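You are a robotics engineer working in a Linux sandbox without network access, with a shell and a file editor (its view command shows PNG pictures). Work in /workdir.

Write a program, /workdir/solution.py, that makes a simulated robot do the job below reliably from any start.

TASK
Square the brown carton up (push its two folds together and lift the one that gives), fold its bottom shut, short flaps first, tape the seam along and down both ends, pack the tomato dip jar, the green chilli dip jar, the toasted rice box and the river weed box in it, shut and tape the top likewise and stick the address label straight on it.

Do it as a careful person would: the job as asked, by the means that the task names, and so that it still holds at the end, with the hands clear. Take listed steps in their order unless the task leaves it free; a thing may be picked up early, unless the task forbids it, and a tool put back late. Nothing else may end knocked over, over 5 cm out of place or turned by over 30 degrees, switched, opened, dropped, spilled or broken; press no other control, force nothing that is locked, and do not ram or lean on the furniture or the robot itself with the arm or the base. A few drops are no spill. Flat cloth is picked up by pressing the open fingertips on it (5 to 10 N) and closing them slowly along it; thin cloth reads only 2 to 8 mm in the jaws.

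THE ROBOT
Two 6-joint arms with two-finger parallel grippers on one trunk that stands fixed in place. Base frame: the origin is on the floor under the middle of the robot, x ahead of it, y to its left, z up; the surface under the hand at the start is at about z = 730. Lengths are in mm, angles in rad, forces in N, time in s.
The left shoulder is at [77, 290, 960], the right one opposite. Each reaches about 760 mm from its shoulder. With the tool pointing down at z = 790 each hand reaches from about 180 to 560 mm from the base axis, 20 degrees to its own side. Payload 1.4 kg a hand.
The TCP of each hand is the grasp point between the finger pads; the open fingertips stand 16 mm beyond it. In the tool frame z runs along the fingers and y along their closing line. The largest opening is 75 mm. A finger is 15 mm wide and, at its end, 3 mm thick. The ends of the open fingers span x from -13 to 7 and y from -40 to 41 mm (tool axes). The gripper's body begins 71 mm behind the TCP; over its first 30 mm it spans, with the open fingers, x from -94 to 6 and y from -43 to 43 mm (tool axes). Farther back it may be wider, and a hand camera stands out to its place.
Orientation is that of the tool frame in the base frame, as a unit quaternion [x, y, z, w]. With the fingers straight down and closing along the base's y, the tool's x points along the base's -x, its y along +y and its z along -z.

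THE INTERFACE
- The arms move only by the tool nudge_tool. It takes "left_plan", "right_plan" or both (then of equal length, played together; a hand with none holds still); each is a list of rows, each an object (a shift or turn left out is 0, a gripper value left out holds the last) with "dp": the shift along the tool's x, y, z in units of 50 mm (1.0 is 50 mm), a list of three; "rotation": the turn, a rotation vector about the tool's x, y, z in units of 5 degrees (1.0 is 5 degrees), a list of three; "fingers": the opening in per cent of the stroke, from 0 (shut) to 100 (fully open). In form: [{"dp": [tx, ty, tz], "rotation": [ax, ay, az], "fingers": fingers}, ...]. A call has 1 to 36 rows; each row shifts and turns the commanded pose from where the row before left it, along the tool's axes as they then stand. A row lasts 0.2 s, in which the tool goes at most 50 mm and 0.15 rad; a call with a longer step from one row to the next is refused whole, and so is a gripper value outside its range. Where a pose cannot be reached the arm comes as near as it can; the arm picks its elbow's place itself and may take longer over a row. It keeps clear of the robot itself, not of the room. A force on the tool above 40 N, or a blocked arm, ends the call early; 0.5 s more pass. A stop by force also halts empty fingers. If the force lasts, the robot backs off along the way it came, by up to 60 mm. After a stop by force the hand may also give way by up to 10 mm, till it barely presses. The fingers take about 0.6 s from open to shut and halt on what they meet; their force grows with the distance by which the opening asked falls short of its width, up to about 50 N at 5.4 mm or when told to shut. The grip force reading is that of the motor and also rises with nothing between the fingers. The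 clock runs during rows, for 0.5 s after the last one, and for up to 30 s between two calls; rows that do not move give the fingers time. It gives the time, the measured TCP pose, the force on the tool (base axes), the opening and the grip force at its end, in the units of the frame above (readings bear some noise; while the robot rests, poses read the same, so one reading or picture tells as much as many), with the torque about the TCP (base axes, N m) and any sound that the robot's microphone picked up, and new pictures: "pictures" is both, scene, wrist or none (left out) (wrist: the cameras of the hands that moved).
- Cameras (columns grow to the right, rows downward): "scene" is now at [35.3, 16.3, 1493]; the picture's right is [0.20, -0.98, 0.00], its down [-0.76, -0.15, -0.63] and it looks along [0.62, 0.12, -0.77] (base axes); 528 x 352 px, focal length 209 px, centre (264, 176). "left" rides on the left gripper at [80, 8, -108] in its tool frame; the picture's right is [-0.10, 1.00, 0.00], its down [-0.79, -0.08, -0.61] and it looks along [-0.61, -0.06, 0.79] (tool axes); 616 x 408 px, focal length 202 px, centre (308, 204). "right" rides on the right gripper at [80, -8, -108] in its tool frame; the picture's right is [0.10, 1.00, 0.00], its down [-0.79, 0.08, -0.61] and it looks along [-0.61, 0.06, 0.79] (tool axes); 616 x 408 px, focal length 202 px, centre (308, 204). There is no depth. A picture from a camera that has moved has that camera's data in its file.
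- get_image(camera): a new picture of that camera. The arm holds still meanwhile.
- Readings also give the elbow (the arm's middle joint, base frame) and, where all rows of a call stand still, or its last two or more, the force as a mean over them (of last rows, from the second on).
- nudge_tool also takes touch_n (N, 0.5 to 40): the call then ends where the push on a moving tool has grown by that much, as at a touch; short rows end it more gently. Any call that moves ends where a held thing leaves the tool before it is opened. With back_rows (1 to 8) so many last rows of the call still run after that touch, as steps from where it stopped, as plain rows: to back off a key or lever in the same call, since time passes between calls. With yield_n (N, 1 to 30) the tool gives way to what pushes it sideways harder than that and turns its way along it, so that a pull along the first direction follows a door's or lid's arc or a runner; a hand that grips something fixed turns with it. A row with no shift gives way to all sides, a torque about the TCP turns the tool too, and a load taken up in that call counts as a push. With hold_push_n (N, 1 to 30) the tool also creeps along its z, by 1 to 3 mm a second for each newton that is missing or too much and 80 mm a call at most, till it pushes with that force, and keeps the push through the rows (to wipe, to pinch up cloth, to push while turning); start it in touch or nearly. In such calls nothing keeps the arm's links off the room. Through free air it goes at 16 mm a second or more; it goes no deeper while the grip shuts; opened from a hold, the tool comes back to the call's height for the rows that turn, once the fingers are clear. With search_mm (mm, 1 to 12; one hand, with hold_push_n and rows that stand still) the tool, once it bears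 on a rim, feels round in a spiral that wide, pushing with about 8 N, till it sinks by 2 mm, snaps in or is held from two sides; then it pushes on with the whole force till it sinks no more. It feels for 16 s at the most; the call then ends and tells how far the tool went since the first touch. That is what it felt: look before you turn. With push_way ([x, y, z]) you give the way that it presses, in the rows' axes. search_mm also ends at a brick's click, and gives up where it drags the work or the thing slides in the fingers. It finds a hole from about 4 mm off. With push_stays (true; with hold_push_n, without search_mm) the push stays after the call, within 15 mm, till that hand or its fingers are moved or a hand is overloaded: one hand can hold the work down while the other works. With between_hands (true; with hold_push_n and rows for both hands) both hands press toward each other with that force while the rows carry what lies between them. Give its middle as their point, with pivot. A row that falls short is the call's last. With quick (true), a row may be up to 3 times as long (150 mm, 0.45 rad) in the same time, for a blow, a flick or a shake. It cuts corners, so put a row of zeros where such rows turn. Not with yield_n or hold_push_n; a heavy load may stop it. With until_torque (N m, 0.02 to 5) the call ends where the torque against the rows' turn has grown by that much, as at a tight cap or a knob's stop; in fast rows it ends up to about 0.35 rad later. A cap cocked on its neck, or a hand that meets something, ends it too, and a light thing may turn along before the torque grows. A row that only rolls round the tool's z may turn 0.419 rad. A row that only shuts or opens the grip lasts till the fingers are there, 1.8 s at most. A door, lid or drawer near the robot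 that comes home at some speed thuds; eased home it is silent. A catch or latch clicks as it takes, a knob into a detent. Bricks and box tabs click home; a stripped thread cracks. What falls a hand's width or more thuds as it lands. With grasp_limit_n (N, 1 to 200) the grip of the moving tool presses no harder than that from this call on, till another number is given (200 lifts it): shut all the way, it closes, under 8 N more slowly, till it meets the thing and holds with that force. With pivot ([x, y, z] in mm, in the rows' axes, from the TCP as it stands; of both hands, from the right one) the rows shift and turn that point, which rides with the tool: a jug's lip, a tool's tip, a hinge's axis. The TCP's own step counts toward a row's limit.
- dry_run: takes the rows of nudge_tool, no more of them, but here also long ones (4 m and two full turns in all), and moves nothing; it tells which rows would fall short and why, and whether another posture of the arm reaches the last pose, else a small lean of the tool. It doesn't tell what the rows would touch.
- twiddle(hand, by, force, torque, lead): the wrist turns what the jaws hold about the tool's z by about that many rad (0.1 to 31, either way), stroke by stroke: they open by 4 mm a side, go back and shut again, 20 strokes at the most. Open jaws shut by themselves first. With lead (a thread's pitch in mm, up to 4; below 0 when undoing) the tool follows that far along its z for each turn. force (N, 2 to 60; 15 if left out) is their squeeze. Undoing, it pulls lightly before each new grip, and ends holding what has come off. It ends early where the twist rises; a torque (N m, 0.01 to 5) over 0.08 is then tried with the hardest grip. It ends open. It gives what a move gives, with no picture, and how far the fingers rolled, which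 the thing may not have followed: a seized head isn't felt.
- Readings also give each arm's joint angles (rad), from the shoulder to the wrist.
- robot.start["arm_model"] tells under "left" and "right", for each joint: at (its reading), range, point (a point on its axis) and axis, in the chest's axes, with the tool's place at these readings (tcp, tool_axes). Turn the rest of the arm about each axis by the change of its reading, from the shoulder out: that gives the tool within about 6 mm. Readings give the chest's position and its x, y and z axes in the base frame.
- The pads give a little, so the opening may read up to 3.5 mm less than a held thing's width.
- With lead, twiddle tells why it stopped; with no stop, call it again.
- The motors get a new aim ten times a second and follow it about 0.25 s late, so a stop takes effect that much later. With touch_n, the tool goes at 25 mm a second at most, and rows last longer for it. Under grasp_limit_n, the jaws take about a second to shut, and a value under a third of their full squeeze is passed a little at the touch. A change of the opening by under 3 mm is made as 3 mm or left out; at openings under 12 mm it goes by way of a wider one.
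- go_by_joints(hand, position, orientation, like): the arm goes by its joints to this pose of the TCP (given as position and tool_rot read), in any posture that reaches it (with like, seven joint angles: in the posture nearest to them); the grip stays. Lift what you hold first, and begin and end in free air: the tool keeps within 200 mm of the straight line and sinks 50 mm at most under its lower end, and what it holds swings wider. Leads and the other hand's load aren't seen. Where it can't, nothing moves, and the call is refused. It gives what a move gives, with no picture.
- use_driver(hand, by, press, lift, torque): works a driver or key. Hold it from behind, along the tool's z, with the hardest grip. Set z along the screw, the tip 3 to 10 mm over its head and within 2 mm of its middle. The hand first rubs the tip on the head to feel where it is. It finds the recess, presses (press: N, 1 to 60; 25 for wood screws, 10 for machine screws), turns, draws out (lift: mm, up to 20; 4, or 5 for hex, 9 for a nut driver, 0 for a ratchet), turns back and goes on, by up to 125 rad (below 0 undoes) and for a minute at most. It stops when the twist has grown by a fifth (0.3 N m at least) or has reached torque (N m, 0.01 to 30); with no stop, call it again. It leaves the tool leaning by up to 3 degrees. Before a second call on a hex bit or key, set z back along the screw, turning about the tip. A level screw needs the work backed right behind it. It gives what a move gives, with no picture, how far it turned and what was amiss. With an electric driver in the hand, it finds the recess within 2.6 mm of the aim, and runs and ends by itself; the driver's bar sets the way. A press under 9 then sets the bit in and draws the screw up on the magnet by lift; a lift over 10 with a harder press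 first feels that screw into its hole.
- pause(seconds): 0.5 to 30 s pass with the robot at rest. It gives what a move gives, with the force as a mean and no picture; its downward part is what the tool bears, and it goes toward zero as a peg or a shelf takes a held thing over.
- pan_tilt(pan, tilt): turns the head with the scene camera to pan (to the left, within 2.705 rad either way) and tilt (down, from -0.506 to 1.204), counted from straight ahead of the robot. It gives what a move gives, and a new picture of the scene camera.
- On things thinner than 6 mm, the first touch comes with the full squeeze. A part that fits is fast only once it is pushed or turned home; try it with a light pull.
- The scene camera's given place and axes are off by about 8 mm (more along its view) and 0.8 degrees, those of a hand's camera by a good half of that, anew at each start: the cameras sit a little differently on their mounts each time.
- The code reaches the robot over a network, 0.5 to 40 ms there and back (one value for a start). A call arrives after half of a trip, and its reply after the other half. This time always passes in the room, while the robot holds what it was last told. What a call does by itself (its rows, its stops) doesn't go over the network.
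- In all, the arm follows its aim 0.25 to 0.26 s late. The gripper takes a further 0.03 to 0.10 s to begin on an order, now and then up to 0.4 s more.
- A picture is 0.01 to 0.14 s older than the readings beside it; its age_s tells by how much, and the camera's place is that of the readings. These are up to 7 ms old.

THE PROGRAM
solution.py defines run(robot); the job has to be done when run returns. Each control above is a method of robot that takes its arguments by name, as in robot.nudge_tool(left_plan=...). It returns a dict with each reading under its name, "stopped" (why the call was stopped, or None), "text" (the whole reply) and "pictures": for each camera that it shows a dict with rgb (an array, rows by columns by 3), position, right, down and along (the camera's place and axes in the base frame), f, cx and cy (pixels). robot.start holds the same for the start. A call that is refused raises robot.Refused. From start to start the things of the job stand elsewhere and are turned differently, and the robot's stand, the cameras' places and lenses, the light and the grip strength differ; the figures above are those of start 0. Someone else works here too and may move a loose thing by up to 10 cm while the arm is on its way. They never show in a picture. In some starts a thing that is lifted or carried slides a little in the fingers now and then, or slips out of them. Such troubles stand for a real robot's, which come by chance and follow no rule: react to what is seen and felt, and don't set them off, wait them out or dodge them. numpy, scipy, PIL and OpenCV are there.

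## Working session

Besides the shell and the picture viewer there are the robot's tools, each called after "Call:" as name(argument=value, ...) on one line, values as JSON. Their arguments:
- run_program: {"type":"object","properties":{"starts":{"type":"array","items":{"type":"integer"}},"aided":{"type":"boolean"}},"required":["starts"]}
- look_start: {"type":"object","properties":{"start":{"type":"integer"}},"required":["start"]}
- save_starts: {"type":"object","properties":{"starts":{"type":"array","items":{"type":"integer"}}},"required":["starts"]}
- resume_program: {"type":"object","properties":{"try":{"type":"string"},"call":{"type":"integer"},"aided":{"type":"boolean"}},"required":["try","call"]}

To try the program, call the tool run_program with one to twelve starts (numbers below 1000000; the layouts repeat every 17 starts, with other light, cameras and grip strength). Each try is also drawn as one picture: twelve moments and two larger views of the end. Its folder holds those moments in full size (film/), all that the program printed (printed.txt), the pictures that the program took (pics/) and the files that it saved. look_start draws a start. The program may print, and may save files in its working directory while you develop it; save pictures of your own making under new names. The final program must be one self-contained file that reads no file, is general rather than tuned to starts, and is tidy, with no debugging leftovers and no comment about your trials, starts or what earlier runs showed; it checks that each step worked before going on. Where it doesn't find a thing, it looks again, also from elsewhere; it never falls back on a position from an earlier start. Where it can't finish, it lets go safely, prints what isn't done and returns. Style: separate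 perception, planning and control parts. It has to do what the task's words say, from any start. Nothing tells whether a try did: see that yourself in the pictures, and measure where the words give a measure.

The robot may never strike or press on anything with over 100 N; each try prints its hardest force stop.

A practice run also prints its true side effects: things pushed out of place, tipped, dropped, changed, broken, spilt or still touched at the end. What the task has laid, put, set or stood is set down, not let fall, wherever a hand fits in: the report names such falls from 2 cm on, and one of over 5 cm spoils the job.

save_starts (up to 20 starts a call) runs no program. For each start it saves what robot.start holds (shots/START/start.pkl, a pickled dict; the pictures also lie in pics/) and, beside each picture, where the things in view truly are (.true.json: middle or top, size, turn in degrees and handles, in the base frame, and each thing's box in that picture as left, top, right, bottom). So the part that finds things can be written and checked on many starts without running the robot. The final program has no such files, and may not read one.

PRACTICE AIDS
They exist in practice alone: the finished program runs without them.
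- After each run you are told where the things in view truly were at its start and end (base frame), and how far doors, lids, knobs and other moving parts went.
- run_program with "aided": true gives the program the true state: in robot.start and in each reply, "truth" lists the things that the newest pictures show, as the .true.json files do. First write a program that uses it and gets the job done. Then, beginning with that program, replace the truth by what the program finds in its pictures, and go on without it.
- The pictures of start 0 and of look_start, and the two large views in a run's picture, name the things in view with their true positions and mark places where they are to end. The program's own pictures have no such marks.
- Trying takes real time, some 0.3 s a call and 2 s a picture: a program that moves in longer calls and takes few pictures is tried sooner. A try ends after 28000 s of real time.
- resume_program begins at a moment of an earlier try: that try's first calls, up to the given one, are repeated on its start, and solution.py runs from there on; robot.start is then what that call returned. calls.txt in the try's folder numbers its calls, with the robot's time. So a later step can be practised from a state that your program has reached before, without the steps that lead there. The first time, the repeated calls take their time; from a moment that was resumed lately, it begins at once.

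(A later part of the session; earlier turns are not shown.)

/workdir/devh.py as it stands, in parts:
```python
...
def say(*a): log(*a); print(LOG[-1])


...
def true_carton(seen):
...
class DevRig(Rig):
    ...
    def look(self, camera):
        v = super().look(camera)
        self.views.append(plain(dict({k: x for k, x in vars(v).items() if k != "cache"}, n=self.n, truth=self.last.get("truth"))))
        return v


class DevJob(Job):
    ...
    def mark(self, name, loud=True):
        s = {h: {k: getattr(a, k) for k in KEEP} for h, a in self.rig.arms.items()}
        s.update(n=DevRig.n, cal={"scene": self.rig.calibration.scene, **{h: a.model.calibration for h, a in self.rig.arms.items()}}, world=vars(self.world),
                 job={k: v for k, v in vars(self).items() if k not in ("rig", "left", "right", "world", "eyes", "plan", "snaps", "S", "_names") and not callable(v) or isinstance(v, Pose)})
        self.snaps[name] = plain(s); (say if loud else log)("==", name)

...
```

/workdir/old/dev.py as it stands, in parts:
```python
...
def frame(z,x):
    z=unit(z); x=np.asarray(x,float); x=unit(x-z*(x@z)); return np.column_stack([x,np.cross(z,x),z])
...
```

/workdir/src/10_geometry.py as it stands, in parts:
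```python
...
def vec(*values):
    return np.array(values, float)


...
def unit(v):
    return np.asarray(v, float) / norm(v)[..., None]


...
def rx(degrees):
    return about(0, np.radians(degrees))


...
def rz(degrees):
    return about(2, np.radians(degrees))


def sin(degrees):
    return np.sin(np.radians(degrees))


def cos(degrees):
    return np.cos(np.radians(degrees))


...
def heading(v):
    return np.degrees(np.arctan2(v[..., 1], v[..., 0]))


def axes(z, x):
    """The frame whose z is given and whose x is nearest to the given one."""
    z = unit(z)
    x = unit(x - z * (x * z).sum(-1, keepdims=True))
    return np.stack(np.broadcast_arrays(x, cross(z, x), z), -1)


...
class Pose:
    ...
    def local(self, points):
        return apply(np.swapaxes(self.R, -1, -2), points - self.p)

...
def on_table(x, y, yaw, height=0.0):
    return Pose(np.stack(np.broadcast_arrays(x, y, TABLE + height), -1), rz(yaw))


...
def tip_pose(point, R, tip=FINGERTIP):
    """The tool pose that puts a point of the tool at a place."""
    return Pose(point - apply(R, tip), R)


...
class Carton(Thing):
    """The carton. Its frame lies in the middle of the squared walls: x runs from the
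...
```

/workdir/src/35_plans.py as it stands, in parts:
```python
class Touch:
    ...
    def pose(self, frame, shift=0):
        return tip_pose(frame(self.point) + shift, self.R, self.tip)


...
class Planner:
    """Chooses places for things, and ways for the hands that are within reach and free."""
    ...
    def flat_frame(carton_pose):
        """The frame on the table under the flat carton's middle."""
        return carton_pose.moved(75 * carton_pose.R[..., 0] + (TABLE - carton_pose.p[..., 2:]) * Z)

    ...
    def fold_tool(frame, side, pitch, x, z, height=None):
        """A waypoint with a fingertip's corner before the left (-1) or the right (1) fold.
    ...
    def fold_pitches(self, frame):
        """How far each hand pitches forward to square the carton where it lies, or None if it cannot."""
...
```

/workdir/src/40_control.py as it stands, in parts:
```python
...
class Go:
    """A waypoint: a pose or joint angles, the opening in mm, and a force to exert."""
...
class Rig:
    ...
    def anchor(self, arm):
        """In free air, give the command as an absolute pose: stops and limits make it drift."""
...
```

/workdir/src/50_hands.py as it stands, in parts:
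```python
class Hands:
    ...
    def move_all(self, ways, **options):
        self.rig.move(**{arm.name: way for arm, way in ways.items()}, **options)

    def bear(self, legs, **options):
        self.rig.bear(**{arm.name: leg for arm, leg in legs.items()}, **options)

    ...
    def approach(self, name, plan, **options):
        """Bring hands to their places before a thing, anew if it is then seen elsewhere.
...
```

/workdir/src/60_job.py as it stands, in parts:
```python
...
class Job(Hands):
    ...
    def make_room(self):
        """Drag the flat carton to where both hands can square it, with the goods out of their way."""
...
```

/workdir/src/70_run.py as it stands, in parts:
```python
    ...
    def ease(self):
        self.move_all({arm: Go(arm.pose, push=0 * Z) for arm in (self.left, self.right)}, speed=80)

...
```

```bash
cd /workdir && sed -n 1,215p src/35_plans.py
```

```text
class Touch:
    """A fingertip on a point of a thing. The point is in the thing's frame, the tool's R in the room's."""

    def __init__(self, point, R, tip):
        self.point, self.R, self.tip = point, R, tip

    def pose(self, frame, shift=0):
        return tip_pose(frame(self.point) + shift, self.R, self.tip)


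class Hold:
    """A grip on a thing: the tool's pose in the thing's frame, and the opening and the length of the way in."""

    def __init__(self, arm, pose, opening, way_in):
        self.arm, self.pose, self.opening, self.way_in = arm, pose, opening, way_in

    def hover(self, frame):
        return (frame * self.pose).backed(self.way_in)

    def settled(self, part):
        """The grip after the thing has turned some part of the way to lie flush between the pads."""
        closing = self.pose.R[:, 1]
        turn = cross(closing, unit(closing * (1, 1, 0)))
        return Pose(self.pose.p, exp_rot(part * turn) @ self.pose.R)


def aims(arm, point, pitches, swings=range(-45, 46, 15), rolls=range(-120, 121, 20)):
    """Orientations of a tool near a point, counted from the plane that the arm works in."""
    pitch, swing, roll = grid(pitches, swings, rolls)
    return down(heading(point - arm.model.chain.base), pitch) @ rx(swing) @ rz(roll)


def slipperiness(R, way):
    """A cost for pushing along a way with so much lean that the fingers' smooth edges touch, and not their pads."""
    x, _, z = np.moveaxis(apply(np.swapaxes(R, -1, -2), way), -1, 0)
    return 4 * np.maximum(0, -0.05 - x) + 6 * np.maximum(0, x - z + 0.3)


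def slide(start, goal, part, haste=1.0):
    """Poses part of the way along the table from a start to goals. Haste lets the shift outrun the turn."""
    turn = wrap(heading(goal.R[..., 0]) - heading(start.R[:, 0]))
    return Pose(start.p + (goal.p - start.p) * np.minimum(1, part * haste)[..., None], rz(part * turn) @ start.R)


class Planner:
    """Chooses places for things, and ways for the hands that are within reach and free."""
    PARKS = {"left": Pose((230, 430, 1000), down(20, 20)), "right": Pose((130, -560, 1000), down(-70, 20))}

    def __init__(self, world, left, right):
        self.world, self.left, self.right = world, left, right

    def other(self, arm):
        return self.left if arm is self.right else self.right

    def space(self, arm, opening=None, put=(), touch=(), skip=(), other="as it is", **options):
        """An arm's room, with some things put elsewhere, some to be touched and some left out."""
        things = {**self.world.things, **{thing.name: thing for thing in put}}
        left_out = [*skip, *[thing.name for thing in touch]]
        return Space(arm.model, arm.opening if opening is None else opening,
                     [solid for name, thing in things.items() if name not in left_out for solid in thing.solids()],
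                     [solid for thing in touch for solid in thing.solids()],
                     self.other(arm).balls() if isinstance(other, str) else other, arm.held, **options)

    def retreat(self, arm):
        """The pose to which a hand best draws back from whatever it may be touching."""
        back, up = grid((0, 40, 80), (0, 40, 80, 140))
        ends, space = arm.goal.backed(back[:, None]).moved(up[:, None] * Z), self.space(arm)
        q, margin = arm.model.inverse(Pose.stack([arm.goal.moved(part * (ends.p - arm.goal.p)) for part in (0.2, 0.5, 1)], 1))
        return ends[np.argmax(np.minimum(space.clearance(q), 25).sum(1) - (back + up) / 50 - 1000 * (margin.min(1) < 0))]

    def lookouts(self, arm, point, count, distances, room, side=None):
        """Postures from which a hand's camera sees a point, if need be from one side, as unlike each other as can be."""
        random, n = np.random.default_rng(0), 1500 + 400 * count
        slant = np.column_stack([random.uniform(-1.3, 0.4, n), random.uniform(-1.3, 1.3, n), np.ones(n)])
        slant = slant if side is None else side + Z + random.uniform(-0.8, 0.8, (n, 1)) * cross(side, Z)
        eye = point + unit(slant) * random.uniform(*distances, (n, 1))
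        R = axes(point - eye, vec(1, 0.01, 0.02)) @ rz(random.uniform(0, 360, n)) @ rx(-random.uniform(10, 28, n))
        R = R if side is None else R @ ry(random.uniform(-30, 30, n))
        demand = Demand(self.space(arm), [Pose(eye, R) * arm.model.mount().inverse()], room, 0.15)
        q = demand.q[demand.merits() >= 1, 0]
        if not len(q):
            raise Trouble("no place to look from was found")
        weights = vec(1.5, 1.5, 1.5, 1, 1, 0.6)
        picks = [np.argmin(norm((q - (arm.q_goal if count == 1 else q.mean(0))) * weights))]
        while len(picks) < count:
            picks.append(np.argmax(norm((q[:, None] - q[picks]) * weights).min(1)))
        return list(q[picks])

    def press(self, arm, point, frames, space):
        """A shut fingertip that presses down on a point of a thing, in each of the thing's frames."""
        R = aims(arm, frames[0](point), range(0, 81, 10))
        touch = Touch(point, R, foremost(R, -Z))
        poses = [touch.pose(frames[0], 30 * Z)] + [touch.pose(frame) for frame in frames]
        cost = 0.8 * (1 + R[:, 2, 2]) + slipperiness(R, -Z)
        return [(Touch(point, R[row], touch.tip[row]), score) for row, score in ranked([Demand(space, poses, 10)], cost)]

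    # ---------------------------------------------------------------- places for the carton

    def work_place(self):
        """Where the carton stands for the work: x runs along it to the right, y away from the robot."""
        x, y, yaw = grid(range(470, 541, 5), range(-200, -99, 5), (-47, -50, -53, -56))
        places = on_table(x, y, yaw)[:, None]
        foot = places(np.column_stack(grid((-108, 0, 108), (-78, 78), (20,))))
        sweep = places(np.column_stack(grid((-118, 0, 118), (-90, 40, 125), (20,))))
        fixed = self.world.solids("table", "carton", *[good.name for good in GOODS])
        cost = np.hypot(1.5 * (x - 487), y + 130) + np.abs(yaw + 50) * 4
        cost += 4 * np.maximum(0, 15 - self.world.table.inset(foot).min(1))
        cost += 2 * np.maximum(0, 20 - distance(fixed, sweep).min(1))
        return places[np.argmin(cost), 0]

    @staticmethod
    def place_of(carton):
        return on_table(*carton.pose.p[:2], heading(carton.pose.R[:, 0]))

    def work_room(self, place):
        """The room that goods have to leave free for the standing carton, and for taking up the gun."""
        return [block((-128, 128), (-100, 150), (0, 200)).placed(place),
                block((-230, 130), (-150, 130), (0, 200)).placed(self.world["tape gun"].pose), *self.far_room(place)]

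    @staticmethod
    def far_room(place):
        """The room in which goods would be out of reach behind the standing carton."""
        return [block((545, 900), (-700, -10), (TABLE, TABLE + 200)), block((-128, 128), (90, 170), (0, 200)).placed(place)]

    @staticmethod
    def flat_frame(carton_pose):
        """The frame on the table under the flat carton's middle."""
        return carton_pose.moved(75 * carton_pose.R[..., 0] + (TABLE - carton_pose.p[..., 2:]) * Z)

    FOLD_HEIGHTS = {-1: 3.0, 1: 9.0}
    FOLD_WAYS = {-1: ((-192, 30), (-192, 3), (-180, 3), (-205, 25), (-280, 100)),
                 1: ((192, 30), (192, 9), (135, 110), (10, 150), (10, 60))}

    @staticmethod
    def fold_tool(frame, side, pitch, x, z, height=None):
        """A waypoint with a fingertip's corner before the left (-1) or the right (1) fold.

        The hand leans, and is so far open that the corner is at that height while the other finger is on the table."""
        R = rx(pitch) @ rz(-6 * side) @ axes(vec(-side * sin(24), 0, -cos(24)), -Y)
        opening = np.max((height or Planner.FOLD_HEIGHTS[side]) / np.abs(R[..., 2, 1])) - 6
        opening *= opening > 3
        corner = vec(6.5, side * (opening / 2 + 3), 16)
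        return Go(frame * tip_pose(vec(x, -10, z), R, corner), opening, at=corner)

    def squaring_room(self):
        """The room that the carton and the hands need while it is squared, in the flat frame."""
        legs = [self.fold_tool(Pose(), side, pitch, *place)
                for side, way in self.FOLD_WAYS.items() for place in way for pitch in (0, 8)]
        balls = np.vstack([Cloud(hand_balls(leg.opening) + (0, 0, 0, 10)).placed(leg.to).balls for leg in legs])
        return [block((-188, 188), (-131, 131), (0, 200)), block((-250, 0), (-131, 131), (60, 200)),
                Cloud(balls[balls[:, 2] - balls[:, 3] < 80])]

    @staticmethod
    def swept_room(start, goal, haste):
        """The room that the flat carton sweeps on its way."""
        return [block((-188, 188), (-131, 131), (0, 200)).placed(slide(start, goal, np.array(part), haste))
                for part in np.linspace(0.1, 1, 10)]

    def fold_demands(self, frames, pitches, skip):
        return [Demand(self.space(arm, 8 + 8 * side, touch=[World.TOP], skip=skip, other=None, free_balls=FINGER_BALLS),
                       [self.fold_tool(frames, side, pitch, *place).to for place in self.FOLD_WAYS[side]], 10, 0.15)
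                for arm, side, pitch in zip((self.left, self.right), (-1, 1), pitches)]

    @staticmethod
    def flap_room(frame):
        """How much farther from the robot the carton lies than a hand needs to get at its near flaps."""
        return frame.p[..., 0] - 402 - 1.5 * (heading(frame.R[..., 0]) + 90)

    def fold_pitches(self, frame):
        """How far each hand pitches forward to square the carton where it lies, or None if it cannot."""
        pitch_left, pitch_right = grid((0, 8, 16), (0, 8, 16))
        demands = self.fold_demands(frame, (pitch_left, pitch_right), ["carton"])
        if self.flap_room(frame) > 0 and self.world.table.inset(frame(vec((-200, -30, 0), (200, -30, 0)))).min() > 0:
            for row, score in ranked(demands, (pitch_left + pitch_right) / 100):
                if score > 0.25:
                    return pitch_left[row], pitch_right[row]
        return None

    def squaring_place(self):
        """The flat frame at which to square the carton, and the haste of the way there."""
        carton, goods = self.world["carton"], self.world.goods()
        start = self.flat_frame(carton.pose)
        x, y, yaw, haste, pitch = grid(range(380, 541, 15), range(-280, -59, 15), range(-111, -68, 7), (1, 3), (0, 8))
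        goals = on_table(x, y, yaw)
        outline = start.local(carton.pose(carton.outline()))
        fixed = self.world.solids("table", "carton", *[good.name for good in goods])
        rooms = self.squaring_room()
        room, gaps = np.full(len(x), 50.0), [good.gap(rooms, goals.inverse() * good.pose) for good in goods]
        for part in np.linspace(0.125, 1, 8):
            frames = slide(start, goals, part, haste)
            room = np.minimum(room, distance(fixed, frames[:, None](outline)).min(1) - min(15, 100 * part - 15))
            gaps = [np.minimum(gap, good.gap(rooms[:1], frames.inverse() * good.pose)) for gap, good in zip(gaps, goods)]
        inset = self.world.table.inset(goals[:, None](vec((-200, -50, 0), (200, -50, 0)))).min(1)
        length, angle = start.gap(goals)
        cost = length / 600 + angle / 4 + pitch / 60 + np.abs(yaw + 90) / 200 + haste / 100
        cost += np.maximum(0, -room) / 10 + np.maximum(0, 20 - inset) / 25
        cost += sum(0.3 * (gap < 0) + np.clip(8 - gap, 0, 8) / 80 for gap in gaps)
        demands = self.fold_demands(goals, (pitch, 0 * pitch), ["carton", *[good.name for good in goods]])
        for demand in demands:
            demand.room = 18
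        row = choose("square the carton", demands, np.where(self.flap_room(goals) > 6, cost, np.inf))
        return goals[row], haste[row]

    def carton_drag(self, start, goal):
        """A fingertip of each hand on the flat carton, to drag it from one flat frame to another."""
        frames = [slide(start, goal, np.array(part)) for part in (0, 0.5, 1)]
        carton, best = self.world["carton"], []
        points = np.column_stack(grid(range(-140, 141, 35), (-80, -40, 0, 40, 80), (8,)))
        places = np.array([frame(points) for frame in frames])
        points, places = (array[..., self.world.table.inset(places).min(0) > 20, :] for array in (points, places))
        first, second = (index.astype(int) for index in grid(range(len(points)), range(len(points))))
        reach = [norm((places - arm.model.chain.base)[..., :2]).max(0) for arm in (self.left, self.right)]
        cost = np.abs(norm(points[first] - points[second]) - 190) + 0.5 * norm(points[first] + points[second])
```

```bash
cd /workdir && cat devh.py; cat src/70_run.py; cat lr.sh; grep -n "STOP\|!!" runs/111_start7/log.txt | cut -c1-260 | head -20
```

```text
# ---------------------------------------------------------------- dev only
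import pickle, os, sys, time, traceback
np.set_printoptions(precision=1, suppress=True, linewidth=200)
KEEP = ("command", "q_command", "q_goal", "lead", "push", "trim", "fingers", "load", "held", "holds", "adrift", "told_fingers", "read_pose", "q_read", "force", "width")
LOG, ARMS = [], {}


def plain(o):
    if isinstance(o, Arm): return ("Arm", o.name)
    if isinstance(o, Pose): return ("Pose", o.p.copy(), o.R.copy())
    if isinstance(o, dict): return {k: plain(v) for k, v in o.items()}
    if isinstance(o, (list, tuple)): return type(o)(plain(v) for v in o)
    if hasattr(o, "__dict__") and type(o).__name__ in globals(): return ("Obj", type(o).__name__, plain(vars(o)))
    return copy.deepcopy(o)


def unplain(o):
    if isinstance(o, tuple) and o and isinstance(o[0], str):
        if o[0] == "Arm": return ARMS[o[1]]
        if o[0] == "Pose": return Pose(o[1], o[2])
        if o[0] == "Obj":
            x = object.__new__(globals()[o[1]]); vars(x).update(unplain(o[2])); return x
    if isinstance(o, dict): return {k: unplain(v) for k, v in o.items()}
    if isinstance(o, (list, tuple)): return type(o)(unplain(v) for v in o)
    return o


def log(*a): LOG.append(f"[{DevRig.n}] " + " ".join(map(str, a)))
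def say(*a): log(*a); print(LOG[-1])


def describe(t):
    if t is None: return "None"
    o = f"{t.name[:6]} {t.pose.p.round(0)} yaw {heading(t.pose.R[:, 0]):.0f}"
    if isinstance(t, Carton):
        o += f" Y{(100 * t.pose.R[:, 1]).round(0)} sh {t.shear:.0f} " + " ".join(f"{w[0].upper()}{e[0]}={a:.0f}" for (w, e), a in t.flaps.items() if abs(a) > 2.5)
    return o


def true_carton(seen):
    T = {tuple(k.split()[2:4]): t for k, t in seen.items() if k.startswith("brown carton") and "inside" not in k}
    if len(T) < 3: return None
    c = Carton(Pose(), 90)
    for k, t in T.items():
        if k in c.flaps: c.flaps[k] = t["now"]
        if k[1:] == ("wall",): c.shear = 180 - t["now"] if k[0] == "back" else t["now"]
    P = c.panels(); A = [P[k or ("front", "wall")].pose.p for k in T]; B = [t["centre"] for t in T.values()]
    for k, t in T.items():
        if k in c.flaps: A.append(c.flap(*k).p); B.append(t["pivot"])
    A, B = np.array(A), np.array(B, float)
    R = Rotation.align_vectors(B - B.mean(0), A - A.mean(0))[0].as_matrix()
    return c.at(Pose(B.mean(0) - R @ A.mean(0), R))


class DevRig(Rig):
    n = 0

    def __init__(self, robot):
        super().__init__(robot); ARMS.update(self.arms); self.views, self.seen = [], {}

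    def call(self, control, **k):
        r = super().call(control, **k); DevRig.n += 1; self.last = r
        if r.get("truth"): self.seen = {t["name"]: t for t in r["truth"]}
        for l in r["text"].split("\n"):
            if l and not l.startswith(("stopped", "taken", "time", "left_", "right_", "chest", "head", "pictures", "left joints", "right joints", "truth")) and "so far" not in l: log("   >>", l[:200])
        if r.get("stopped"): log("   STOP", r["stopped"][:200])
        return r

    def play(self, steps, options):
        try: super().play(steps, options)
        finally: log("    ", *[f"{a.name[0].upper()} {a.pose(FINGERTIP).round(0)} lag{(a.goal(FINGERTIP) - a.pose(FINGERTIP)).round(0)}" + f" p{a.push.round(0)} F{a.force.round(0)}" * bool(a.push.any()) + f" w{a.width:.1f}" + f" J{np.abs(a.q_command - a.q_read).max():.2f}@{np.abs(a.q_command - a.q_read).argmax()}" * bool(np.abs(a.q_command - a.q_read).max() > .11) for a in steps])

    def look(self, camera):
        v = super().look(camera)
        self.views.append(plain(dict({k: x for k, x in vars(v).items() if k != "cache"}, n=self.n, truth=self.last.get("truth"))))
        return v


class DevJob(Job):
    def __init__(self, robot):
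        real, self.snaps = robot.start, {}
        self.S = int(os.getcwd().split("start")[-1].split("/")[0]) if "start" in os.getcwd() else START
        if RESUME:
            self.snaps = pickle.load(open(f"/workdir/runs/{RESUME[0].replace('*', str(self.S))}/snaps.pkl", "rb"))
            robot.start = self.snaps["start"]
        self.snaps["start"] = robot.start
        super().__init__(DevRig(robot)); robot.start = real
        if RESUME:
            s = unplain(self.snaps[RESUME[1]]); DevRig.n = s["n"]
            self.snaps = {k: v for k, v in self.snaps.items() if k == "start" or v["n"] <= s["n"]}
            for h, a in self.rig.arms.items(): vars(a).update(s[h]); a.model.calibration = s["cal"][h]
            self.rig.calibration.scene = s["cal"]["scene"]; vars(self.world).update(s["world"]); vars(self).update(s["job"])
        find = self.eyes.find

        def logged(thing, *arms, **k):
            seen = find(thing, *arms, **k); t = ""
            if isinstance(thing, Carton): t = describe(true_carton(self.rig.seen))
            else: t = [(v["centre"], v["yaw"], v["tilt"]) for n, v in self.rig.seen.items() if n.endswith(thing.name)]
            log("find", [a.name for a in arms], describe(seen), "| moved", seen and (seen.pose.p - thing.pose.p).round(0), "| TRUE", t)
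            return seen
        self.eyes.find = logged

    def mark(self, name, loud=True):
        s = {h: {k: getattr(a, k) for k in KEEP} for h, a in self.rig.arms.items()}
        s.update(n=DevRig.n, cal={"scene": self.rig.calibration.scene, **{h: a.model.calibration for h, a in self.rig.arms.items()}}, world=vars(self.world),
                 job={k: v for k, v in vars(self).items() if k not in ("rig", "left", "right", "world", "eyes", "plan", "snaps", "S", "_names") and not callable(v) or isinstance(v, Pose)})
        self.snaps[name] = plain(s); (say if loud else log)("==", name)

    MARKS = "survey square up1 fold1 tape1 up2 tomato chilli rice weed fold2 tape2 stuck label".split()

    def steps(self):
        steps = super().steps(); self._names = {s[0]: m for s, m in zip(steps, self.MARKS)}
        return steps[self.MARKS.index(RESUME[1]) + 1 if RESUME else 0:self.MARKS.index(STOP) + 1 if STOP else None]

    def persist(self, words, method, *details):
        def logged(*a):
            try: return method(*a)
            except Exception as e:
                log(traceback.format_exc()) if not isinstance(e, Trouble) else 0
                log("!!", self._names.get(words, words), repr(e)[:150], *[f"{f.name}:{f.lineno}" for f in traceback.extract_tb(e.__traceback__)[1:]])
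                if self.attempt + 1 >= TRIES: raise SystemExit
                raise
        done = super().persist(words, logged, *details)
        if done and words in self._names: self.mark(self._names[words], False)
        return done

    def peek(self, tag="", cam="scene"):
        self.rig.look(cam); log(tag, "TRUE", describe(true_carton(self.rig.seen)))

    def save(self):
        pickle.dump(self.snaps, open("snaps.pkl", "wb")); pickle.dump(self.rig.views, open("views.pkl", "wb"))
        open("log.txt", "w").write("\n".join(LOG) + "\n"); print("calls", DevRig.n)


def _trace(cls, *names):
    for name in names:
        def wrapped(self, *a, _f=getattr(cls, name), _n=name, **k):
            t = time.process_time(); r = _f(self, *a, **k)
            log("plan", _n, f"{time.process_time() - t:.1f}s", brief(r)); return r
        setattr(cls, name, wrapped)


def brief(r):
    if isinstance(r, Pose): return f"<{r.p.round(0)} x{(100 * r.R[:, 0]).round(0)} z{(100 * r.R[:, 2]).round(0)}>"
    if isinstance(r, Hold): return f"Hold({r.arm.name} {brief(r.pose)} {r.opening})"
    if isinstance(r, Touch): return f"Touch({r.point} z{(100 * r.R[:, 2]).round(0)} x{(100 * r.R[:, 0]).round(0)})"
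    if isinstance(r, Fold): return f"Fold({r.wall} {r.along} z{(100 * r.R[:, 2]).round(0)} x{(100 * r.R[:, 0]).round(0)})"
    if isinstance(r, Stroke): return f"Stroke({brief(r.hold)} {r.last[0][2]})"
    if isinstance(r, dict): return " ".join(brief(v) for v in r.values())
    if isinstance(r, (list, tuple)): return " ".join(brief(v) for v in r)
    return str(r)


_trace(ClosingPlanner, "crease", "fold", "flap_turn")
_trace(PackingPlanner, "packing", "staging")
_trace(LabellingPlanner, "label_grip", "dab")
_trace(Eyes, "taped_share", "check_grip")
_trace(TapingPlanner, "stroke", "gun_turn", "steadying", "shutting")
_trace(Planner, *[n for n, f in vars(Planner).items() if callable(f) and not isinstance(f, staticmethod) and n not in
                  ("__init__", "other", "space", "lookouts", "press", "picks", "free_spots", "fold_demands", "squaring_room", "work_room", "pick_demand", "carry", "retreat", "stopovers", "tipping")])


def run(robot):
    j = DevJob(robot)
    try: main(j)
    except SystemExit:
        print([l for l in LOG if "!!" in l][-1]); j.snaps["fail"] = dict(n=DevRig.n, world=plain(vars(j.world)))
    except Exception as e:
        log(traceback.format_exc()); say("!!", repr(e), *[f"{f.name}:{f.lineno}" for f in traceback.extract_tb(e.__traceback__)[2:]])
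        j.snaps["fail"] = dict(n=DevRig.n, world=plain(vars(j.world)))
    finally: j.save()


def main(j): say("undone", j.do())


RESUME = STOP = None
TRIES = 9
START = 5

    # ---------------------------------------------------------------- the whole

    def steps(self):
        """What is to be done, in its order: the words for it, a method, and what that takes."""
        return [("find the things", self.survey),
                ("square the carton up", self.square_up),
                ("stand it bottom up", self.set_up, "bottom"),
                ("fold its bottom", self.fold_flaps, "bottom"),
                ("tape its bottom", self.tape, "bottom"),
                ("turn it over", self.set_up, "top"),
                *[(f"pack the {good.name}", self.pack, good.name) for good in GOODS],
                ("fold its top", self.fold_flaps, "top"),
                ("tape its top", self.tape, "top"),
                ("lay the label on it", self.stick_label),
                ("press the label on", self.smooth_label)]

    def persist(self, words, method, *details):
        """Do a step, if need be in several attempts. Tells whether it is done."""
        for self.attempt in range(self.ATTEMPTS):
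            try:
                method(*details)
                return True
            except Exception as trouble:
                print(f"Trouble with the step '{words}': {trouble}")
                self.recover()
        return False

    def recover(self):
        """Stop pushing, get both hands free and out of the way, and look at the table anew."""
        for remedy in (self.ease, self.free_hands, self.free_hands, self.look_anew):
            try:
                remedy()
            except Exception as trouble:
                print(f"Trouble in getting clear: {trouble}")

    def ease(self):
        self.move_all({arm: Go(arm.pose, push=0 * Z) for arm in (self.left, self.right)}, speed=80)

    def free_hands(self):
        """Put back what the hands have taken up, but for a label that is still to be laid, and park them."""
        arms = (self.right, self.left)
        for arm in arms:
            thing = arm.holds and arm.holds[0]
            if thing and (arm.lost_hold or thing.name in self.world.things):
                self.rig.grip(arm, 24)
                arm.holds = arm.held = None
                arm.unload()
                self.world.things.setdefault(thing.name, thing.at(self.origins.get(thing.name)))
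        for arm in arms:
            self.move(arm, self.plan.retreat(arm), speed=70)
        for arm in sorted(arms, key=lambda arm: arm.holds is not None):
            if arm.holds and arm.holds[0].name in self.origins:
                self.set_down(arm, self.origins[arm.holds[0].name])
            self.park(arm)

    def look_anew(self):
        if self.place is not None:
            self.eyes.refresh()
            if not self.eyes.find_among(self.carton.variants()):
                self.locate(self.carton, spread=Carton.LOOSE)

    def do(self):
        """Do the job. Returns the words for the steps that are not done."""
        steps = self.steps()
        while steps and self.persist(*steps[0]):
            steps.pop(0)
        ending = [("put the tape gun back", self.return_gun), ("take the hands away", self.free_hands)]
        return [step[0] for step in steps] + [step[0] for step in ending if not self.persist(*step)]


def run(robot):
    undone = Job(Rig(robot)).do()
    print("Not done: " + "; ".join(undone) + "." if undone else "The carton is packed, taped and labelled.")
# lr.sh RUN : marks and troubles of each start of a run
for d in runs/$1_start*; do echo "$d: $(grep -E '\] (==|!!)|STOP|>> heard: [^rs]' $d/log.txt | sed -E 's/ [a-z_<>]+:[0-9]+//g; s/Trouble//; s/^\[([0-9]+)\] == (.*)/\2@\1/' | cut -c1-130 | tr '\n' ' ')"; done
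110:[140]    STOP stopped in row 1 (left hand): the arm was blocked (hand on something outside); the commanded pose is now the measured one
112:[140] !! square Trouble('a move ended early: stopped in row 1 (left hand): the arm was blocked (hand on something outside); the commanded pose is now the measured one square_up:2660 square:2694 push:2686 bear:2385 bear:2231 move:2136 play:3283 play:2200
139:[171]    STOP stopped in row 1 (left hand): the arm was blocked (hand on something outside); the commanded pose is now the measured one
141:[171] !! square Trouble('a move ended early: stopped in row 1 (left hand): the arm was blocked (hand on something outside); the commanded pose is now the measured one square_up:2660 square:2694 push:2686 bear:2385 bear:2231 move:2136 play:3283 play:2200
169:[203]    STOP stopped in row 1 (left hand): the arm was blocked (hand on something outside); the commanded pose is now the measured one
171:[203] !! square Trouble('a move ended early: stopped in row 1 (left hand): the arm was blocked (hand on something outside); the commanded pose is now the measured one square_up:2660 square:2694 push:2686 bear:2385 bear:2231 move:2136 play:3283 play:2200
203:[239]    STOP stopped in row 1 (left hand): the arm was blocked; the commanded pose is now the measured one
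205:[239] !! square Trouble('a move ended early: stopped in row 1 (left hand): the arm was blocked; the commanded pose is now the measured one') square_up:2660 square:2694 push:2686 bear:2385 bear:2231 move:2136 play:3283 play:2200
```

```bash
cd /workdir && sed -n 92,112p runs/111_start7/log.txt | cut -c1-220; echo ...; grep -n "" runs/111_start9/log.txt | sed -n '/fold_pitches/,/!!/p' | tail -32 | cut -c1-220; sed -n '/^class ArmModel/,/^class Solid/p' src/10_geometry.py | head -90
```

```text
[120] find ['right'] river  [336. 101. 730.] yaw 175 | moved [6. 4. 0.] | TRUE [([337.0, 103.0, 747.0], 175.0, 0)]
[120] plan fold_pitches 0.0s 0.0 0.0
[121]      R [ 134. -566.  985.] lag[-2.  1.  0.] w59.3
[122]      L [466. -54. 750.] lag[-0. -2. -3.] w0.0
[124]      R [ 381. -446.  752.] lag[ 1.  1. -3.] w19.1
[127] find ['left', 'right'] carton [ 442. -176.  811.] yaw -102 Y[ 98. -21.  -0.] sh 2  | moved [-2. -2. -0.] | TRUE carton [ 448. -171.  809.] yaw -102 Y[ 98. -20.   0.] sh 2 
[128]      L [465. -56. 749.] lag[-2. -1. -2.] w0.0 R [ 381. -446.  751.] lag[-1.  0. -1.] w17.3
[129]      L [462. -56. 745.] lag[ 1. -1.  2.] w0.0 R [ 380. -446.  750.] lag[-0. -1. -0.] w17.3
[130]      L [464. -57. 747.] lag[-1. -0. -1.] w0.0
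[131]      L [463. -58. 746.] lag[1. 1. 1.] w0.0
[132]      L [461. -56. 728.] lag[ 2. -1. -0.] p[-0. -0. -1.] F[-1.  2.  3.] w0.0 R [ 379. -446.  737.] lag[ 1. -0. -6.] p[-0. -0. -1.] F[ 0. -1.  5.] w17.2
[133]      L [459. -73. 728.] lag[ 2.  3. -0.] p[-0. -1. -1.] F[-3.  3.  1.] w0.0 R [ 382. -433.  736.] lag[ 0. -1.  0.] p[ 0.  1. -2.] F[-0. -2.  2.] w17.2
[134]      L [460. -73. 728.] lag[ 0. -0. -0.] p[-1. -3. -1.] F[2. 4. 2.] w0.0 R [ 382. -433.  736.] lag[1. 0. 0.] p[ 1.  3. -0.] F[-0. -4.  2.] w17.0
[135]      L [460. -71. 727.] lag[ 0. -2.  1.] p[-1. -7. -1.] F[-3.  9.  2.] w0.0 R [ 382. -434.  738.] lag[1. 2. 7.] p[ 1.  7. -0.] F[-1. -8. -2.] w16.7
[136]      L [461. -70. 727.] lag[-1. -3.  1.] p[ -2. -10.  -1.] F[ 0. 13.  1.] w0.0 J0.14@4 R [ 383. -435.  745.] lag[-0.  4.  7.] p[ 2. 10. -1.] F[ -2. -11.  -1.] w16.4 J0.15@4
[137]      L [461. -70. 728.] lag[-1. -3.  0.] p[ -2. -11.  -1.] F[ 1. 13.  1.] w0.0 J0.17@4 R [ 384. -436.  746.] lag[-1.  5.  6.] p[ 2. 11. -1.] F[ -2. -12.  -0.] w16.3 J0.18@4
[138]      L [462. -69. 728.] lag[-1. -4.  1.] p[ -3. -13.  -1.] F[ 5. 13.  1.] w0.0 J0.19@4 R [ 384. -436.  747.] lag[-1.  5.  6.] p[ 3. 13. -1.] F[ -3. -14.   0.] w16.2 J0.20@4
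[139]      L [462. -68. 727.] lag[-1. -4.  1.] p[ -3. -14.  -1.] F[ 6. 14. -0.] w0.0 J0.21@4 R [ 384. -437.  748.] lag[-1.  6.  6.] p[ 3. 14. -1.] F[ -2. -16.   0.] w16.0 J0.23@4
[140]    STOP stopped in row 1 (left hand): the arm was blocked (hand on something outside); the commanded pose is now the measured one
[140]      L [459. -73. 728.] lag[0. 0. 0.] w0.0 R [ 385. -440.  745.] lag[0. 0. 0.] w17.3
[140] !! square Trouble('a move ended early: stopped in row 1 (left hand): the arm was blocked (hand on something outside); the commanded pose is now the measured one square_up:2660 square:2694 push:2686 bear:2385 bear:2
...
200:[242] find ['left', 'right'] carton [ 493. -105.  811.] yaw -92 Y[100.  -3.  -0.] sh 1 Fb=7 Rt=6 | moved [ 1. -1. -0.] | TRUE carton [ 497. -105.  809.] yaw -92 Y[100.  -3.  -0.] sh 2 
201:[243]      L [494.  18. 748.] lag[-0. -2. -3.] w0.0 R [ 480. -381.  757.] lag[ 0. -0. -1.] w15.7
202:[244]      L [495.  16. 747.] lag[-1.  0. -2.] w0.0 R [ 481. -381.  757.] lag[-1. -0. -1.] w15.7
203:[245]      L [494.  16. 743.] lag[-1.  0.  2.] w0.0 R [ 481. -382.  755.] lag[-0.  1.  0.] w15.7
204:[246]      L [492.  17. 739.] lag[ 2. -1.  6.] w0.0
205:[247]      L [492.  18. 729.] lag[ 1. -2. -3.] p[-0. -0. -1.] F[-1.  2.  4.] w0.0 R [ 479. -382.  737.] lag[ 1. -0.  0.] p[-0. -0. -1.] F[ 0. -0.  1.] w15.7
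206:[248]      L [492.  -1. 729.] lag[ 1.  4. -1.] p[-0. -2. -1.] F[-2.  1.  1.] w0.0 R [ 481. -370.  736.] lag[-0.  1.  0.] p[ 0.  1. -2.] F[-1. -0.  0.] w15.7
207:[249]      L [492.  -0. 728.] lag[ 1. -0.  1.] p[-0. -4. -1.] F[-2.  4.  1.] w0.0 R [ 480. -369.  735.] lag[ 1. -0.  1.] p[ 0.  3. -0.] F[-2. -3.  2.] w15.7
208:[250]      L [492.   0. 728.] lag[ 1. -1.  1.] p[-0. -7. -1.] F[5. 7. 1.] w0.0 R [ 479. -370.  737.] lag[2. 1. 7.] p[ 0.  7. -0.] F[ 1. -7. -2.] w15.4
209:[251]      L [491.   3. 727.] lag[ 2. -3.  3.] p[ -0. -10.  -1.] F[-3. 12.  1.] w0.0 J0.13@4 R [ 477. -371.  742.] lag[ 4.  3. 10.] p[ 0. 10. -1.] F[ -1. -10.   0.] w15.1 J0.16@4
210:[252]      L [491.   3. 727.] lag[ 2. -4.  3.] p[ -0. -12.  -1.] F[-3. 14.  0.] w0.0 J0.16@4 R [ 477. -371.  744.] lag[4. 4. 8.] p[ 0. 12. -1.] F[  0. -12.   0.] w14.8 J0.19@4
211:[253]      L [491.   4. 726.] lag[ 2. -5.  3.] p[ -0. -13.  -1.] F[-5. 14.  1.] w0.0 J0.18@4 R [ 477. -372.  744.] lag[4. 4. 8.] p[ 0. 13. -1.] F[ -1. -13.  -0.] w14.8 J0.21@4
212:[254]      L [492.   4. 726.] lag[ 2. -5.  3.] p[ -1. -15.  -1.] F[ 1. 16.  2.] w0.0 J0.21@4 R [ 477. -373.  745.] lag[4. 5. 7.] p[ 1. 15. -1.] F[ -0. -17.   0.] w14.5 J0.24@4
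213:[255]      L [491.   5. 725.] lag[ 2. -6.  4.] p[ -1. -17.  -1.] F[-2. 19.  2.] w0.0 J0.24@4 R [ 478. -374.  747.] lag[3. 6. 6.] p[ 1. 17. -1.] F[  1. -19.   2.] w14.5 J0.27@4
214:[256]      L [491.   6. 725.] lag[ 2. -7.  4.] p[ -1. -19.  -1.] F[-1. 20.  1.] w0.0 J0.25@4 R [ 478. -374.  747.] lag[3. 6. 7.] p[ 1. 19. -1.] F[  0. -21.   0.] w14.2 J0.30@4
215:[257]      L [491.   6. 726.] lag[ 2. -7.  4.] p[ -1. -20.  -1.] F[ 2. 19.  0.] w0.0 J0.25@4 R [ 478. -375.  747.] lag[3. 8. 7.] p[ 1. 20. -1.] F[  2. -22.   1.] w14.2 J0.32@4
216:[258]      L [491.   6. 726.] lag[ 2. -7.  4.] p[ -1. -22.  -1.] F[ 2. 20.  2.] w0.0 J0.25@4 R [ 478. -376.  747.] lag[2. 8. 7.] p[ 1. 22. -2.] F[ -2. -21.   1.] w14.2 J0.35@4
217:[259]      L [491.   8. 726.] lag[ 2. -9.  4.] p[ -1. -24.  -1.] F[ 1. 20.  0.] w0.0 J0.25@4 R [ 479. -374.  747.] lag[2. 6. 7.] p[ 1. 24. -2.] F[ -0. -22.   3.] w14.2 J0.35@4
218:[260]      L [490.   8. 724.] lag[ 3. -9.  5.] p[ -1. -22.  -1.] F[-0. 22.  2.] w0.0 J0.25@4 R [ 479. -374.  747.] lag[ 2.  7. 10.] p[ 1. 22. -2.] F[ -1. -22.   2.] w14.2 J0.35@4
219:[261]      L [490.   8. 725.] lag[ 3. -9.  5.] p[ -1. -20.  -1.] F[-1. 20.  3.] w0.0 J0.25@4 R [ 479. -373.  749.] lag[ 2.  6. 10.] p[ 1. 20. -2.] F[  0. -21.  -0.] w14.2 J0.32@4
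220:[262]      L [491.   8. 725.] lag[ 2. -9.  5.] p[ -1. -18.  -1.] F[ 1. 19.  2.] w0.0 J0.25@4 R [ 479. -372.  751.] lag[ 2.  6. 10.] p[ 1. 18. -2.] F[ -3. -16.   2.] w14.5 J0.29@4
221:[263]      L [492.   7. 726.] lag[ 1. -8.  3.] p[ -1. -17.  -1.] F[ 2. 16.  1.] w0.0 J0.23@4 R [ 479. -371.  754.] lag[2. 6. 9.] p[ 1. 17. -2.] F[ -1. -16.   1.] w14.5 J0.26@4
222:[264]      L [492.   6. 726.] lag[ 1. -7.  3.] p[ -1. -15.  -1.] F[ 1. 14. -0.] w0.0 J0.21@4 R [ 478. -370.  757.] lag[3. 5. 8.] p[ 1. 15. -1.] F[  1. -15.   1.] w14.8 J0.23@4
223:[265]      L [492.   6. 726.] lag[ 1. -6.  3.] p[ -0. -13.  -1.] F[-4. 14.  1.] w0.0 J0.18@4 R [ 477. -368.  758.] lag[4. 4. 9.] p[ 0. 13. -1.] F[  1. -13.   0.] w14.8 J0.20@4
224:[266]      L [493.   4. 727.] lag[ 1. -5.  3.] p[ -0. -11.  -1.] F[ 3. 11.  1.] w0.0 J0.15@4 R [ 475. -366.  766.] lag[ 6.  5. 11.] p[ 0. 11. -1.] F[  0. -11.   0.] w15.1 J0.16@4
225:[267]      L [493.   3. 728.] lag[ 1. -4.  2.] p[-0. -9. -1.] F[1. 9. 2.] w0.0 J0.12@4 R [ 477. -364.  777.] lag[4. 6. 9.] p[ 0.  9. -2.] F[-1. -9.  1.] w15.1 J0.14@4
226:[268]      L [493.   2. 728.] lag[ 0. -3.  1.] p[-0. -7. -1.] F[5. 5. 2.] w0.0 R [ 482. -360.  796.] lag[-0. 12. 10.] p[ 0.  7. -2.] F[-1. -9.  0.] w15.1 J0.12@4
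227:[269]      L [493.   2. 728.] lag[ 1. -3.  2.] p[-0. -6. -1.] F[-2.  6.  0.] w0.0 R [ 485. -355.  817.] lag[-3. 22.  9.] p[ 0.  6. -2.] F[-0. -9.  2.] w15.1 J0.12@4
228:[270]      L [493.   2. 728.] lag[ 1. -2.  2.] p[-0. -4. -1.] F[1. 4. 2.] w0.0 R [ 482. -360.  801.] lag[-0. 12.  5.] p[ 0.  4. -1.] F[-2. -4.  1.] w15.4
229:[271]      L [493.   1. 729.] lag[ 0. -2.  1.] p[-0. -3. -1.] F[0. 3. 2.] w0.0 R [ 477. -365.  765.] lag[4. 1. 5.] p[ 0.  3. -0.] F[-2. -2. -0.] w15.7
230:[272]      L [493.   0. 728.] lag[ 1. -1.  1.] p[-0. -1. -1.] F[1. 1. 1.] w0.0 R [ 479. -368.  736.] lag[ 2. -2.  2.] p[ 0.  1. -0.] F[ 1. -2.  1.] w15.7
231:[272] !! square Trouble('the fold did not give') square_up:2660 square:2698
class ArmModel:
    """The true arm: the chain with its calibration, its flex and its camera's mount."""
    STIFFNESS = vec(80, 80, 80, 10.5, 10.5, 10.5)
    FLEX = 0.15 / STIFFNESS
    GIVE = 1 / STIFFNESS + FLEX
    SAG = np.radians([0, 0.3, 0.4, 1.0, 1.0, 0])
    SPREAD = np.concatenate([np.radians([0.6, 0.5, 0.9, 3.5, 2.5, 1.3]), [20] * 3,
                             [3, 3, 6], np.radians([0.5] * 3)])

    def __init__(self, chain, mount):
        self.chain, self.given_mount = chain, mount
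        self.calibration = np.zeros(15)

    def sag(self, q):
        tool, points, directions = self.chain.links(q)
        hand, forearm = tool((-40, 0, -110))[..., None, :], points[..., 2:4, :].mean(-2, keepdims=True)
        lever = -cross(directions, hand - points)[..., 2]
        lever[..., :3] -= cross(directions, forearm - points)[..., :3, 2]
        return self.SAG * lever / 300

    def true_joints(self, q_read):
        return q_read + self.calibration[:6] + self.sag(q_read)

    def read_joints(self, q):
        return q - self.calibration[:6] - self.sag(q)

    def links(self, q):
        tool, points, directions = self.chain.links(q)
        shift = self.calibration[6:9]
        return tool.moved(shift), points + shift, directions

    def forward(self, q):
        return self.links(q)[0]

    def inverse(self, pose):
        """Joint angles for poses, and how far (rad) they stay within the arm's limits."""
        q, spare = self.chain.inverse(pose.moved(-self.calibration[6:9]))
        return q, np.minimum(self.margin(q), spare / 80)

    def margin(self, q):
        offset = self.calibration[:6]
        return np.minimum(q - self.chain.low - np.maximum(offset, 0),
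                          self.chain.high + np.minimum(offset, 0) - q).min(-1)

    def torques(self, q, force, at=(0, 0, 0)):
        """Joint torques with which a point of the tool exerts a force."""
        tool, points, directions = self.links(q)
        return cross(directions, tool(at)[..., None, :] - points) @ np.asarray(force, float) / 1000

    def lead(self, q, force, at):
        """How far the joints' command must lead for a point of the tool to exert a force."""
        return self.torques(q, force, at) * self.GIVE

    def strain(self, lead):
        """The wrist's share of the lead that the robot allows before it takes the arm for blocked."""
        return np.abs(lead[..., 3:4]) / 0.18

    def leading(self, pose, force, at):
        """Where the command stands while a point of the tool at a pose exerts a force."""
        q = self.inverse(pose)[0]
        return self.forward(q + self.lead(q, force, at))

    def stiffness(self, q, at):
        """Force per mm at a point of the tool."""
        levers = self.torques(q, np.eye(3), at)
        return np.linalg.inv(1000 * levers.T @ (levers * self.GIVE[:, None]))

    def mount(self, calibration=None):
        c = self.calibration if calibration is None else calibration
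        return self.given_mount * Pose(c[9:12], exp_rot(c[12:15]))

    def camera(self, q_sagged, calibration):
        tool = self.chain.forward(q_sagged + calibration[:6]).moved(calibration[6:9])
        return tool * self.mount(calibration)


class Solid:
```

```bash
cd /workdir && cat > x.py <<'EOF'
RESUME = ('111_start*', 'survey')

def tool(frame, side, pitch, x, z, height, lean, yaw=6):
    R = rx(pitch) @ rz(-yaw * side) @ axes(vec(-side * sin(lean), 0, -cos(lean)), -Y)
    opening = np.max(height / np.abs(R[..., 2, 1])) - 6
    opening *= opening > 3
    corner = vec(6.5, side * (opening / 2 + 3), 16)
    return Go(frame * tip_pose(vec(x, -10, z), R, corner), opening, at=corner)

def trial(j, frame, pitches, leans, heights):
    arms = (j.left, j.right)
    def legs(places, pushes=(None, None)):
        ways = {}
        for arm, side, pitch, place, height, lean, push in zip(arms, (-1, 1), pitches, places, heights, leans, pushes):
            ways[arm] = tool(frame, side, pitch, *place, height, lean)
            ways[arm].push = None if push is None else frame.R @ push
        return ways
    def tips():
        return np.array([frame.local(arm.pose(leg.at))[::2] for arm, leg in legs(((0, 0), (0, 0))).items()])
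    def push(rise, force):
        place = fold + 150 * vec(cos(rise) - 1, sin(rise) - sin(Carton.FLAT))
        way = unit(vec(foot[0] - place[0], 0, (foot[1] - place[1])))
        j.bear(legs((foot, place), (-force * way[0] * X - Z, force * way)), speed=80)
    j.move_all(legs(((-195, 18), (195, 24)), (0 * Z, 0 * Z)), speed=100)
    for a in arms: j.rig.anchor(a)
    j.move_all(legs(((-195, -1), (195, 5)), (-1.5 * Z, -1.5 * Z)), speed=30)
    j.move_all(legs(zip((-179, 179), tips()[:, 1]), (1.5 * (X - Z), -1.5 * (X + Z))), speed=30)
    foot, fold = tips()
    out = []
    try:
        push(2.1, 3.5)
        for force in (7, 9, 11, 13, 15):
            push(6, force)
            j.rig.look("scene")
            c = true_carton(j.rig.seen)
            out.append(f"{force}:{c.shear:.1f}/{np.degrees(np.arcsin(c.pose.R[2, 0])):.1f}")
            if c.shear > 5: break
        push(2.1, 3.5)
        push(2.1, 1)
    except Trouble as e:
        out.append("BLOCK"); j.ease()
    j.move_all(legs(((-195, 5), (195, 12)), (0 * Z, 0 * Z)), speed=60)
    say("TRIAL", pitches, leans, heights, foot.round(0), fold.round(0), *out)

def main(j):
    j.make_room()
    j.mark("room")
    def plan(carton):
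        fr = Planner.flat_frame(carton.pose)
        pitches = j.plan.fold_pitches(fr)
        return pitches, lambda carton: {arm: Planner.fold_tool(Planner.flat_frame(carton.pose), side, p, side * 195, 24) for arm, side, p in zip((j.left, j.right), (-1, 1), pitches)}
    carton, pitches = j.approach("carton", plan)
    j.mark("hover")
    for leans, heights in (((24, 24), (3, 9)), ((35, 24), (3, 9)), ((35, 35), (3, 9)), ((35, 35), (3, 7.5)), ((35, 35), (3, 10.5)), ((35, 35), (3, 6)), ((45, 35), (3, 9)), ((16, 24), (1, 9))):
        j.rig.look("scene")
        c = true_carton(j.rig.seen)
        fr = Planner.flat_frame(c.pose)
        fr = on_table(*(fr.p[:2] - (5, 0)), heading(fr.R[:, 0]))
        try: trial(j, fr, pitches, leans, heights)
        except Trouble as e:
            say("failed", leans, heights, e); j.ease()
EOF
cat mk.sh; ./mk.sh 9 | tail -12
```

```text
cat src/*.py devh.py x.py > solution.py && python fake.py "$@"
9 3s [84] !! AttributeError("'NoneType' object has no attribute 'pose'")
```

Call:
resume_program(try="111_start9", call=56, aided=true)

```text
start 9: the program ran to its end; ended at 273 s after 236 calls; force stops 0; side effects: none; picture: runs/112_start9/film.png
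truly, at the start (base frame, mm): brown carton middle [495.0, -106.0, 732.0], turned -90.0 degrees; tomato dip jar middle [373.0, 111.0, 763.0], turned -58.0 degrees; brown carton inside top [453.0, -106.0, 808.0], turned -90.0 degrees; green chilli dip jar middle [665.0, 9.0, 763.0], turned 110.0 degrees; toasted rice box middle [557.0, 68.0, 750.0], turned 3.0 degrees; river weed box middle [488.0, 149.0, 747.0], turned -91.0 degrees; address label middle [660.0, 124.0, 805.0], turned -90.0 degrees; black die middle [466.0, 440.0, 742.0], turned -90.0 degrees; brass die middle [466.0, 360.0, 742.0], turned -90.0 degrees; brown carton left bottom flap middle [413.0, -76.0, 738.0], turned to 0.0 degrees (shut 90.0, open 0.0); brown carton front bottom flap middle [409.0, -106.0, 732.0], turned to 0.0 degrees (shut 90.0, open 0.0); copper die middle [466.0, 280.0, 742.0], turned -90.0 degrees; brown carton back bottom flap middle [409.0, -256.0, 741.0], turned to 0.0 degrees (shut 90.0, open 0.0); brown carton left wall middle [495.0, -76.0, 738.0], turned to 2.0 degrees (shut 90.0, open 0.0); wing nut middle [561.0, 440.0, 740.0], turned -90.0 degrees; noodle press base middle [518.0, 630.0, 818.0], turned -90.0 degrees
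truly, at the end (base frame, mm): brown carton middle [498.0, -100.0, 732.0], turned -88.0 degrees; tomato dip jar middle [373.0, 111.0, 763.0], turned -58.0 degrees; brown carton inside top [456.0, -102.0, 808.0], turned -88.0 degrees; green chilli dip jar middle [411.0, 175.0, 763.0], turned 113.0 degrees; toasted rice box middle [437.0, 66.0, 750.0], turned -26.0 degrees; river weed box middle [488.0, 149.0, 747.0], turned -91.0 degrees; address label middle [660.0, 124.0, 805.0], turned -90.0 degrees; brown carton left wall middle [497.0, -70.0, 738.0], turned to 2.0 degrees (shut 90.0, open 0.0); brown carton right wall middle [503.0, -281.0, 734.0], turned to 2.0 degrees (shut 90.0, open 0.0); red tape gun middle [545.0, -476.0, 759.0], turned 0.0 degrees; brown carton left bottom flap middle [415.0, -73.0, 738.0], turned to 0.0 degrees (shut 90.0, open 0.0); brown carton right bottom flap middle [421.0, -283.0, 734.0], turned to -0.0 degrees (shut 90.0, open 0.0); brown carton left top flap middle [580.0, -68.0, 738.0], turned to 0.0 degrees (shut 90.0, open 0.0); brown carton back wall middle [502.0, -250.0, 741.0], turned to 178.0 degrees (shut 90.0, open 0.0); brown carton front bottom flap middle [412.0, -103.0, 732.0], turned to 0.0 degrees (shut 90.0, open 0.0); brown carton back bottom flap middle [416.0, -253.0, 741.0], turned to 0.0 degrees (shut 90.0, open 0.0)
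truly, parts that move: brown carton left bottom flap turns from 90 (shut) to 0 (open) degrees: 0 at the start, 0 to 0 on the way, 0 at the end; brown carton front bottom flap turns from 90 (shut) to 0 (open) degrees: 0 at the start, 0 to 0 on the way, 0 at the end; brown carton back bottom flap turns from 90 (shut) to 0 (open) degrees: 0 at the start, 0 to 0 on the way, 0 at the end; brown carton left wall turns from 90 (shut) to 0 (open) degrees: 2 at the start, 2 to 5.7 on the way, 2 at the end; brown carton back wall turns from 90 (shut) to 0 (open) degrees: 178 at the start, 174.3 to 178 on the way, 178 at the end; brown carton back top flap turns from 90 (shut) to 0 (open) degrees: 0 at the start, 0 to 0 on the way, 0 at the end; brown carton front top flap turns from 90 (shut) to 0 (open) degrees: 0 at the start, 0 to 0 on the way, 0 at the end; brown carton left top flap turns from 90 (shut) to 0 (open) degrees: 0 at the start, 0 to 0 on the way, 0 at the end
[104] == room
[112] == hover
[138] TRIAL (np.float64(0.0), np.float64(16.0)) (24, 24) (3, 9) [-175.    0.] [180.   8.] 7:2.0/0.7 9:2.0/1.0 11:4.8/-0.1 13:4.7/-0.1 15:4.9/-0.1
[160] TRIAL (np.float64(0.0), np.float64(16.0)) (35, 24) (3, 9) [-178.    1.] [177.   9.] 7:2.0/0.7 9:3.9/0.2 11:5.0/-0.0 13:5.5/-0.1
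[182] TRIAL (np.float64(0.0), np.float64(16.0)) (35, 35) (3, 9) [-177.    1.] [178.   9.] 7:2.0/1.0 9:2.2/1.0 11:4.6/-0.0 13:5.0/-0.0 15:5.1/-0.1
[204] TRIAL (np.float64(0.0), np.float64(16.0)) (35, 35) (3, 7.5) [-177.    2.] [178.   7.] 7:2.0/0.7 9:2.0/1.0 11:2.0/1.0 13:2.2/1.0 15:4.7/-0.1
[224] TRIAL (np.float64(0.0), np.float64(16.0)) (35, 35) (3, 10.5) [-177.    2.] [177.  10.] 7:2.0/1.4 9:2.0/1.0 11:5.0/-0.0 13:5.7/-0.0
[248] TRIAL (np.float64(0.0), np.float64(16.0)) (35, 35) (3, 6) [-177.    0.] [178.   6.] 7:2.0/0.7 9:2.0/1.0 11:2.0/1.0 13:2.0/1.0 15:2.0/0.7
[265] TRIAL (np.float64(0.0), np.float64(16.0)) (45, 35) (3, 9) [-177.    1.] [178.   9.] 7:2.0/1.2 9:3.3/0.7 11:5.2/0.1
[292] TRIAL (np.float64(0.0), np.float64(16.0)) (16, 24) (1, 9) [-175.   -1.] [179.   8.] 7:2.0/1.0 9:2.2/0.8 11:4.5/-0.0 13:4.6/-0.0 15:5.4/-0.0
calls 292
```

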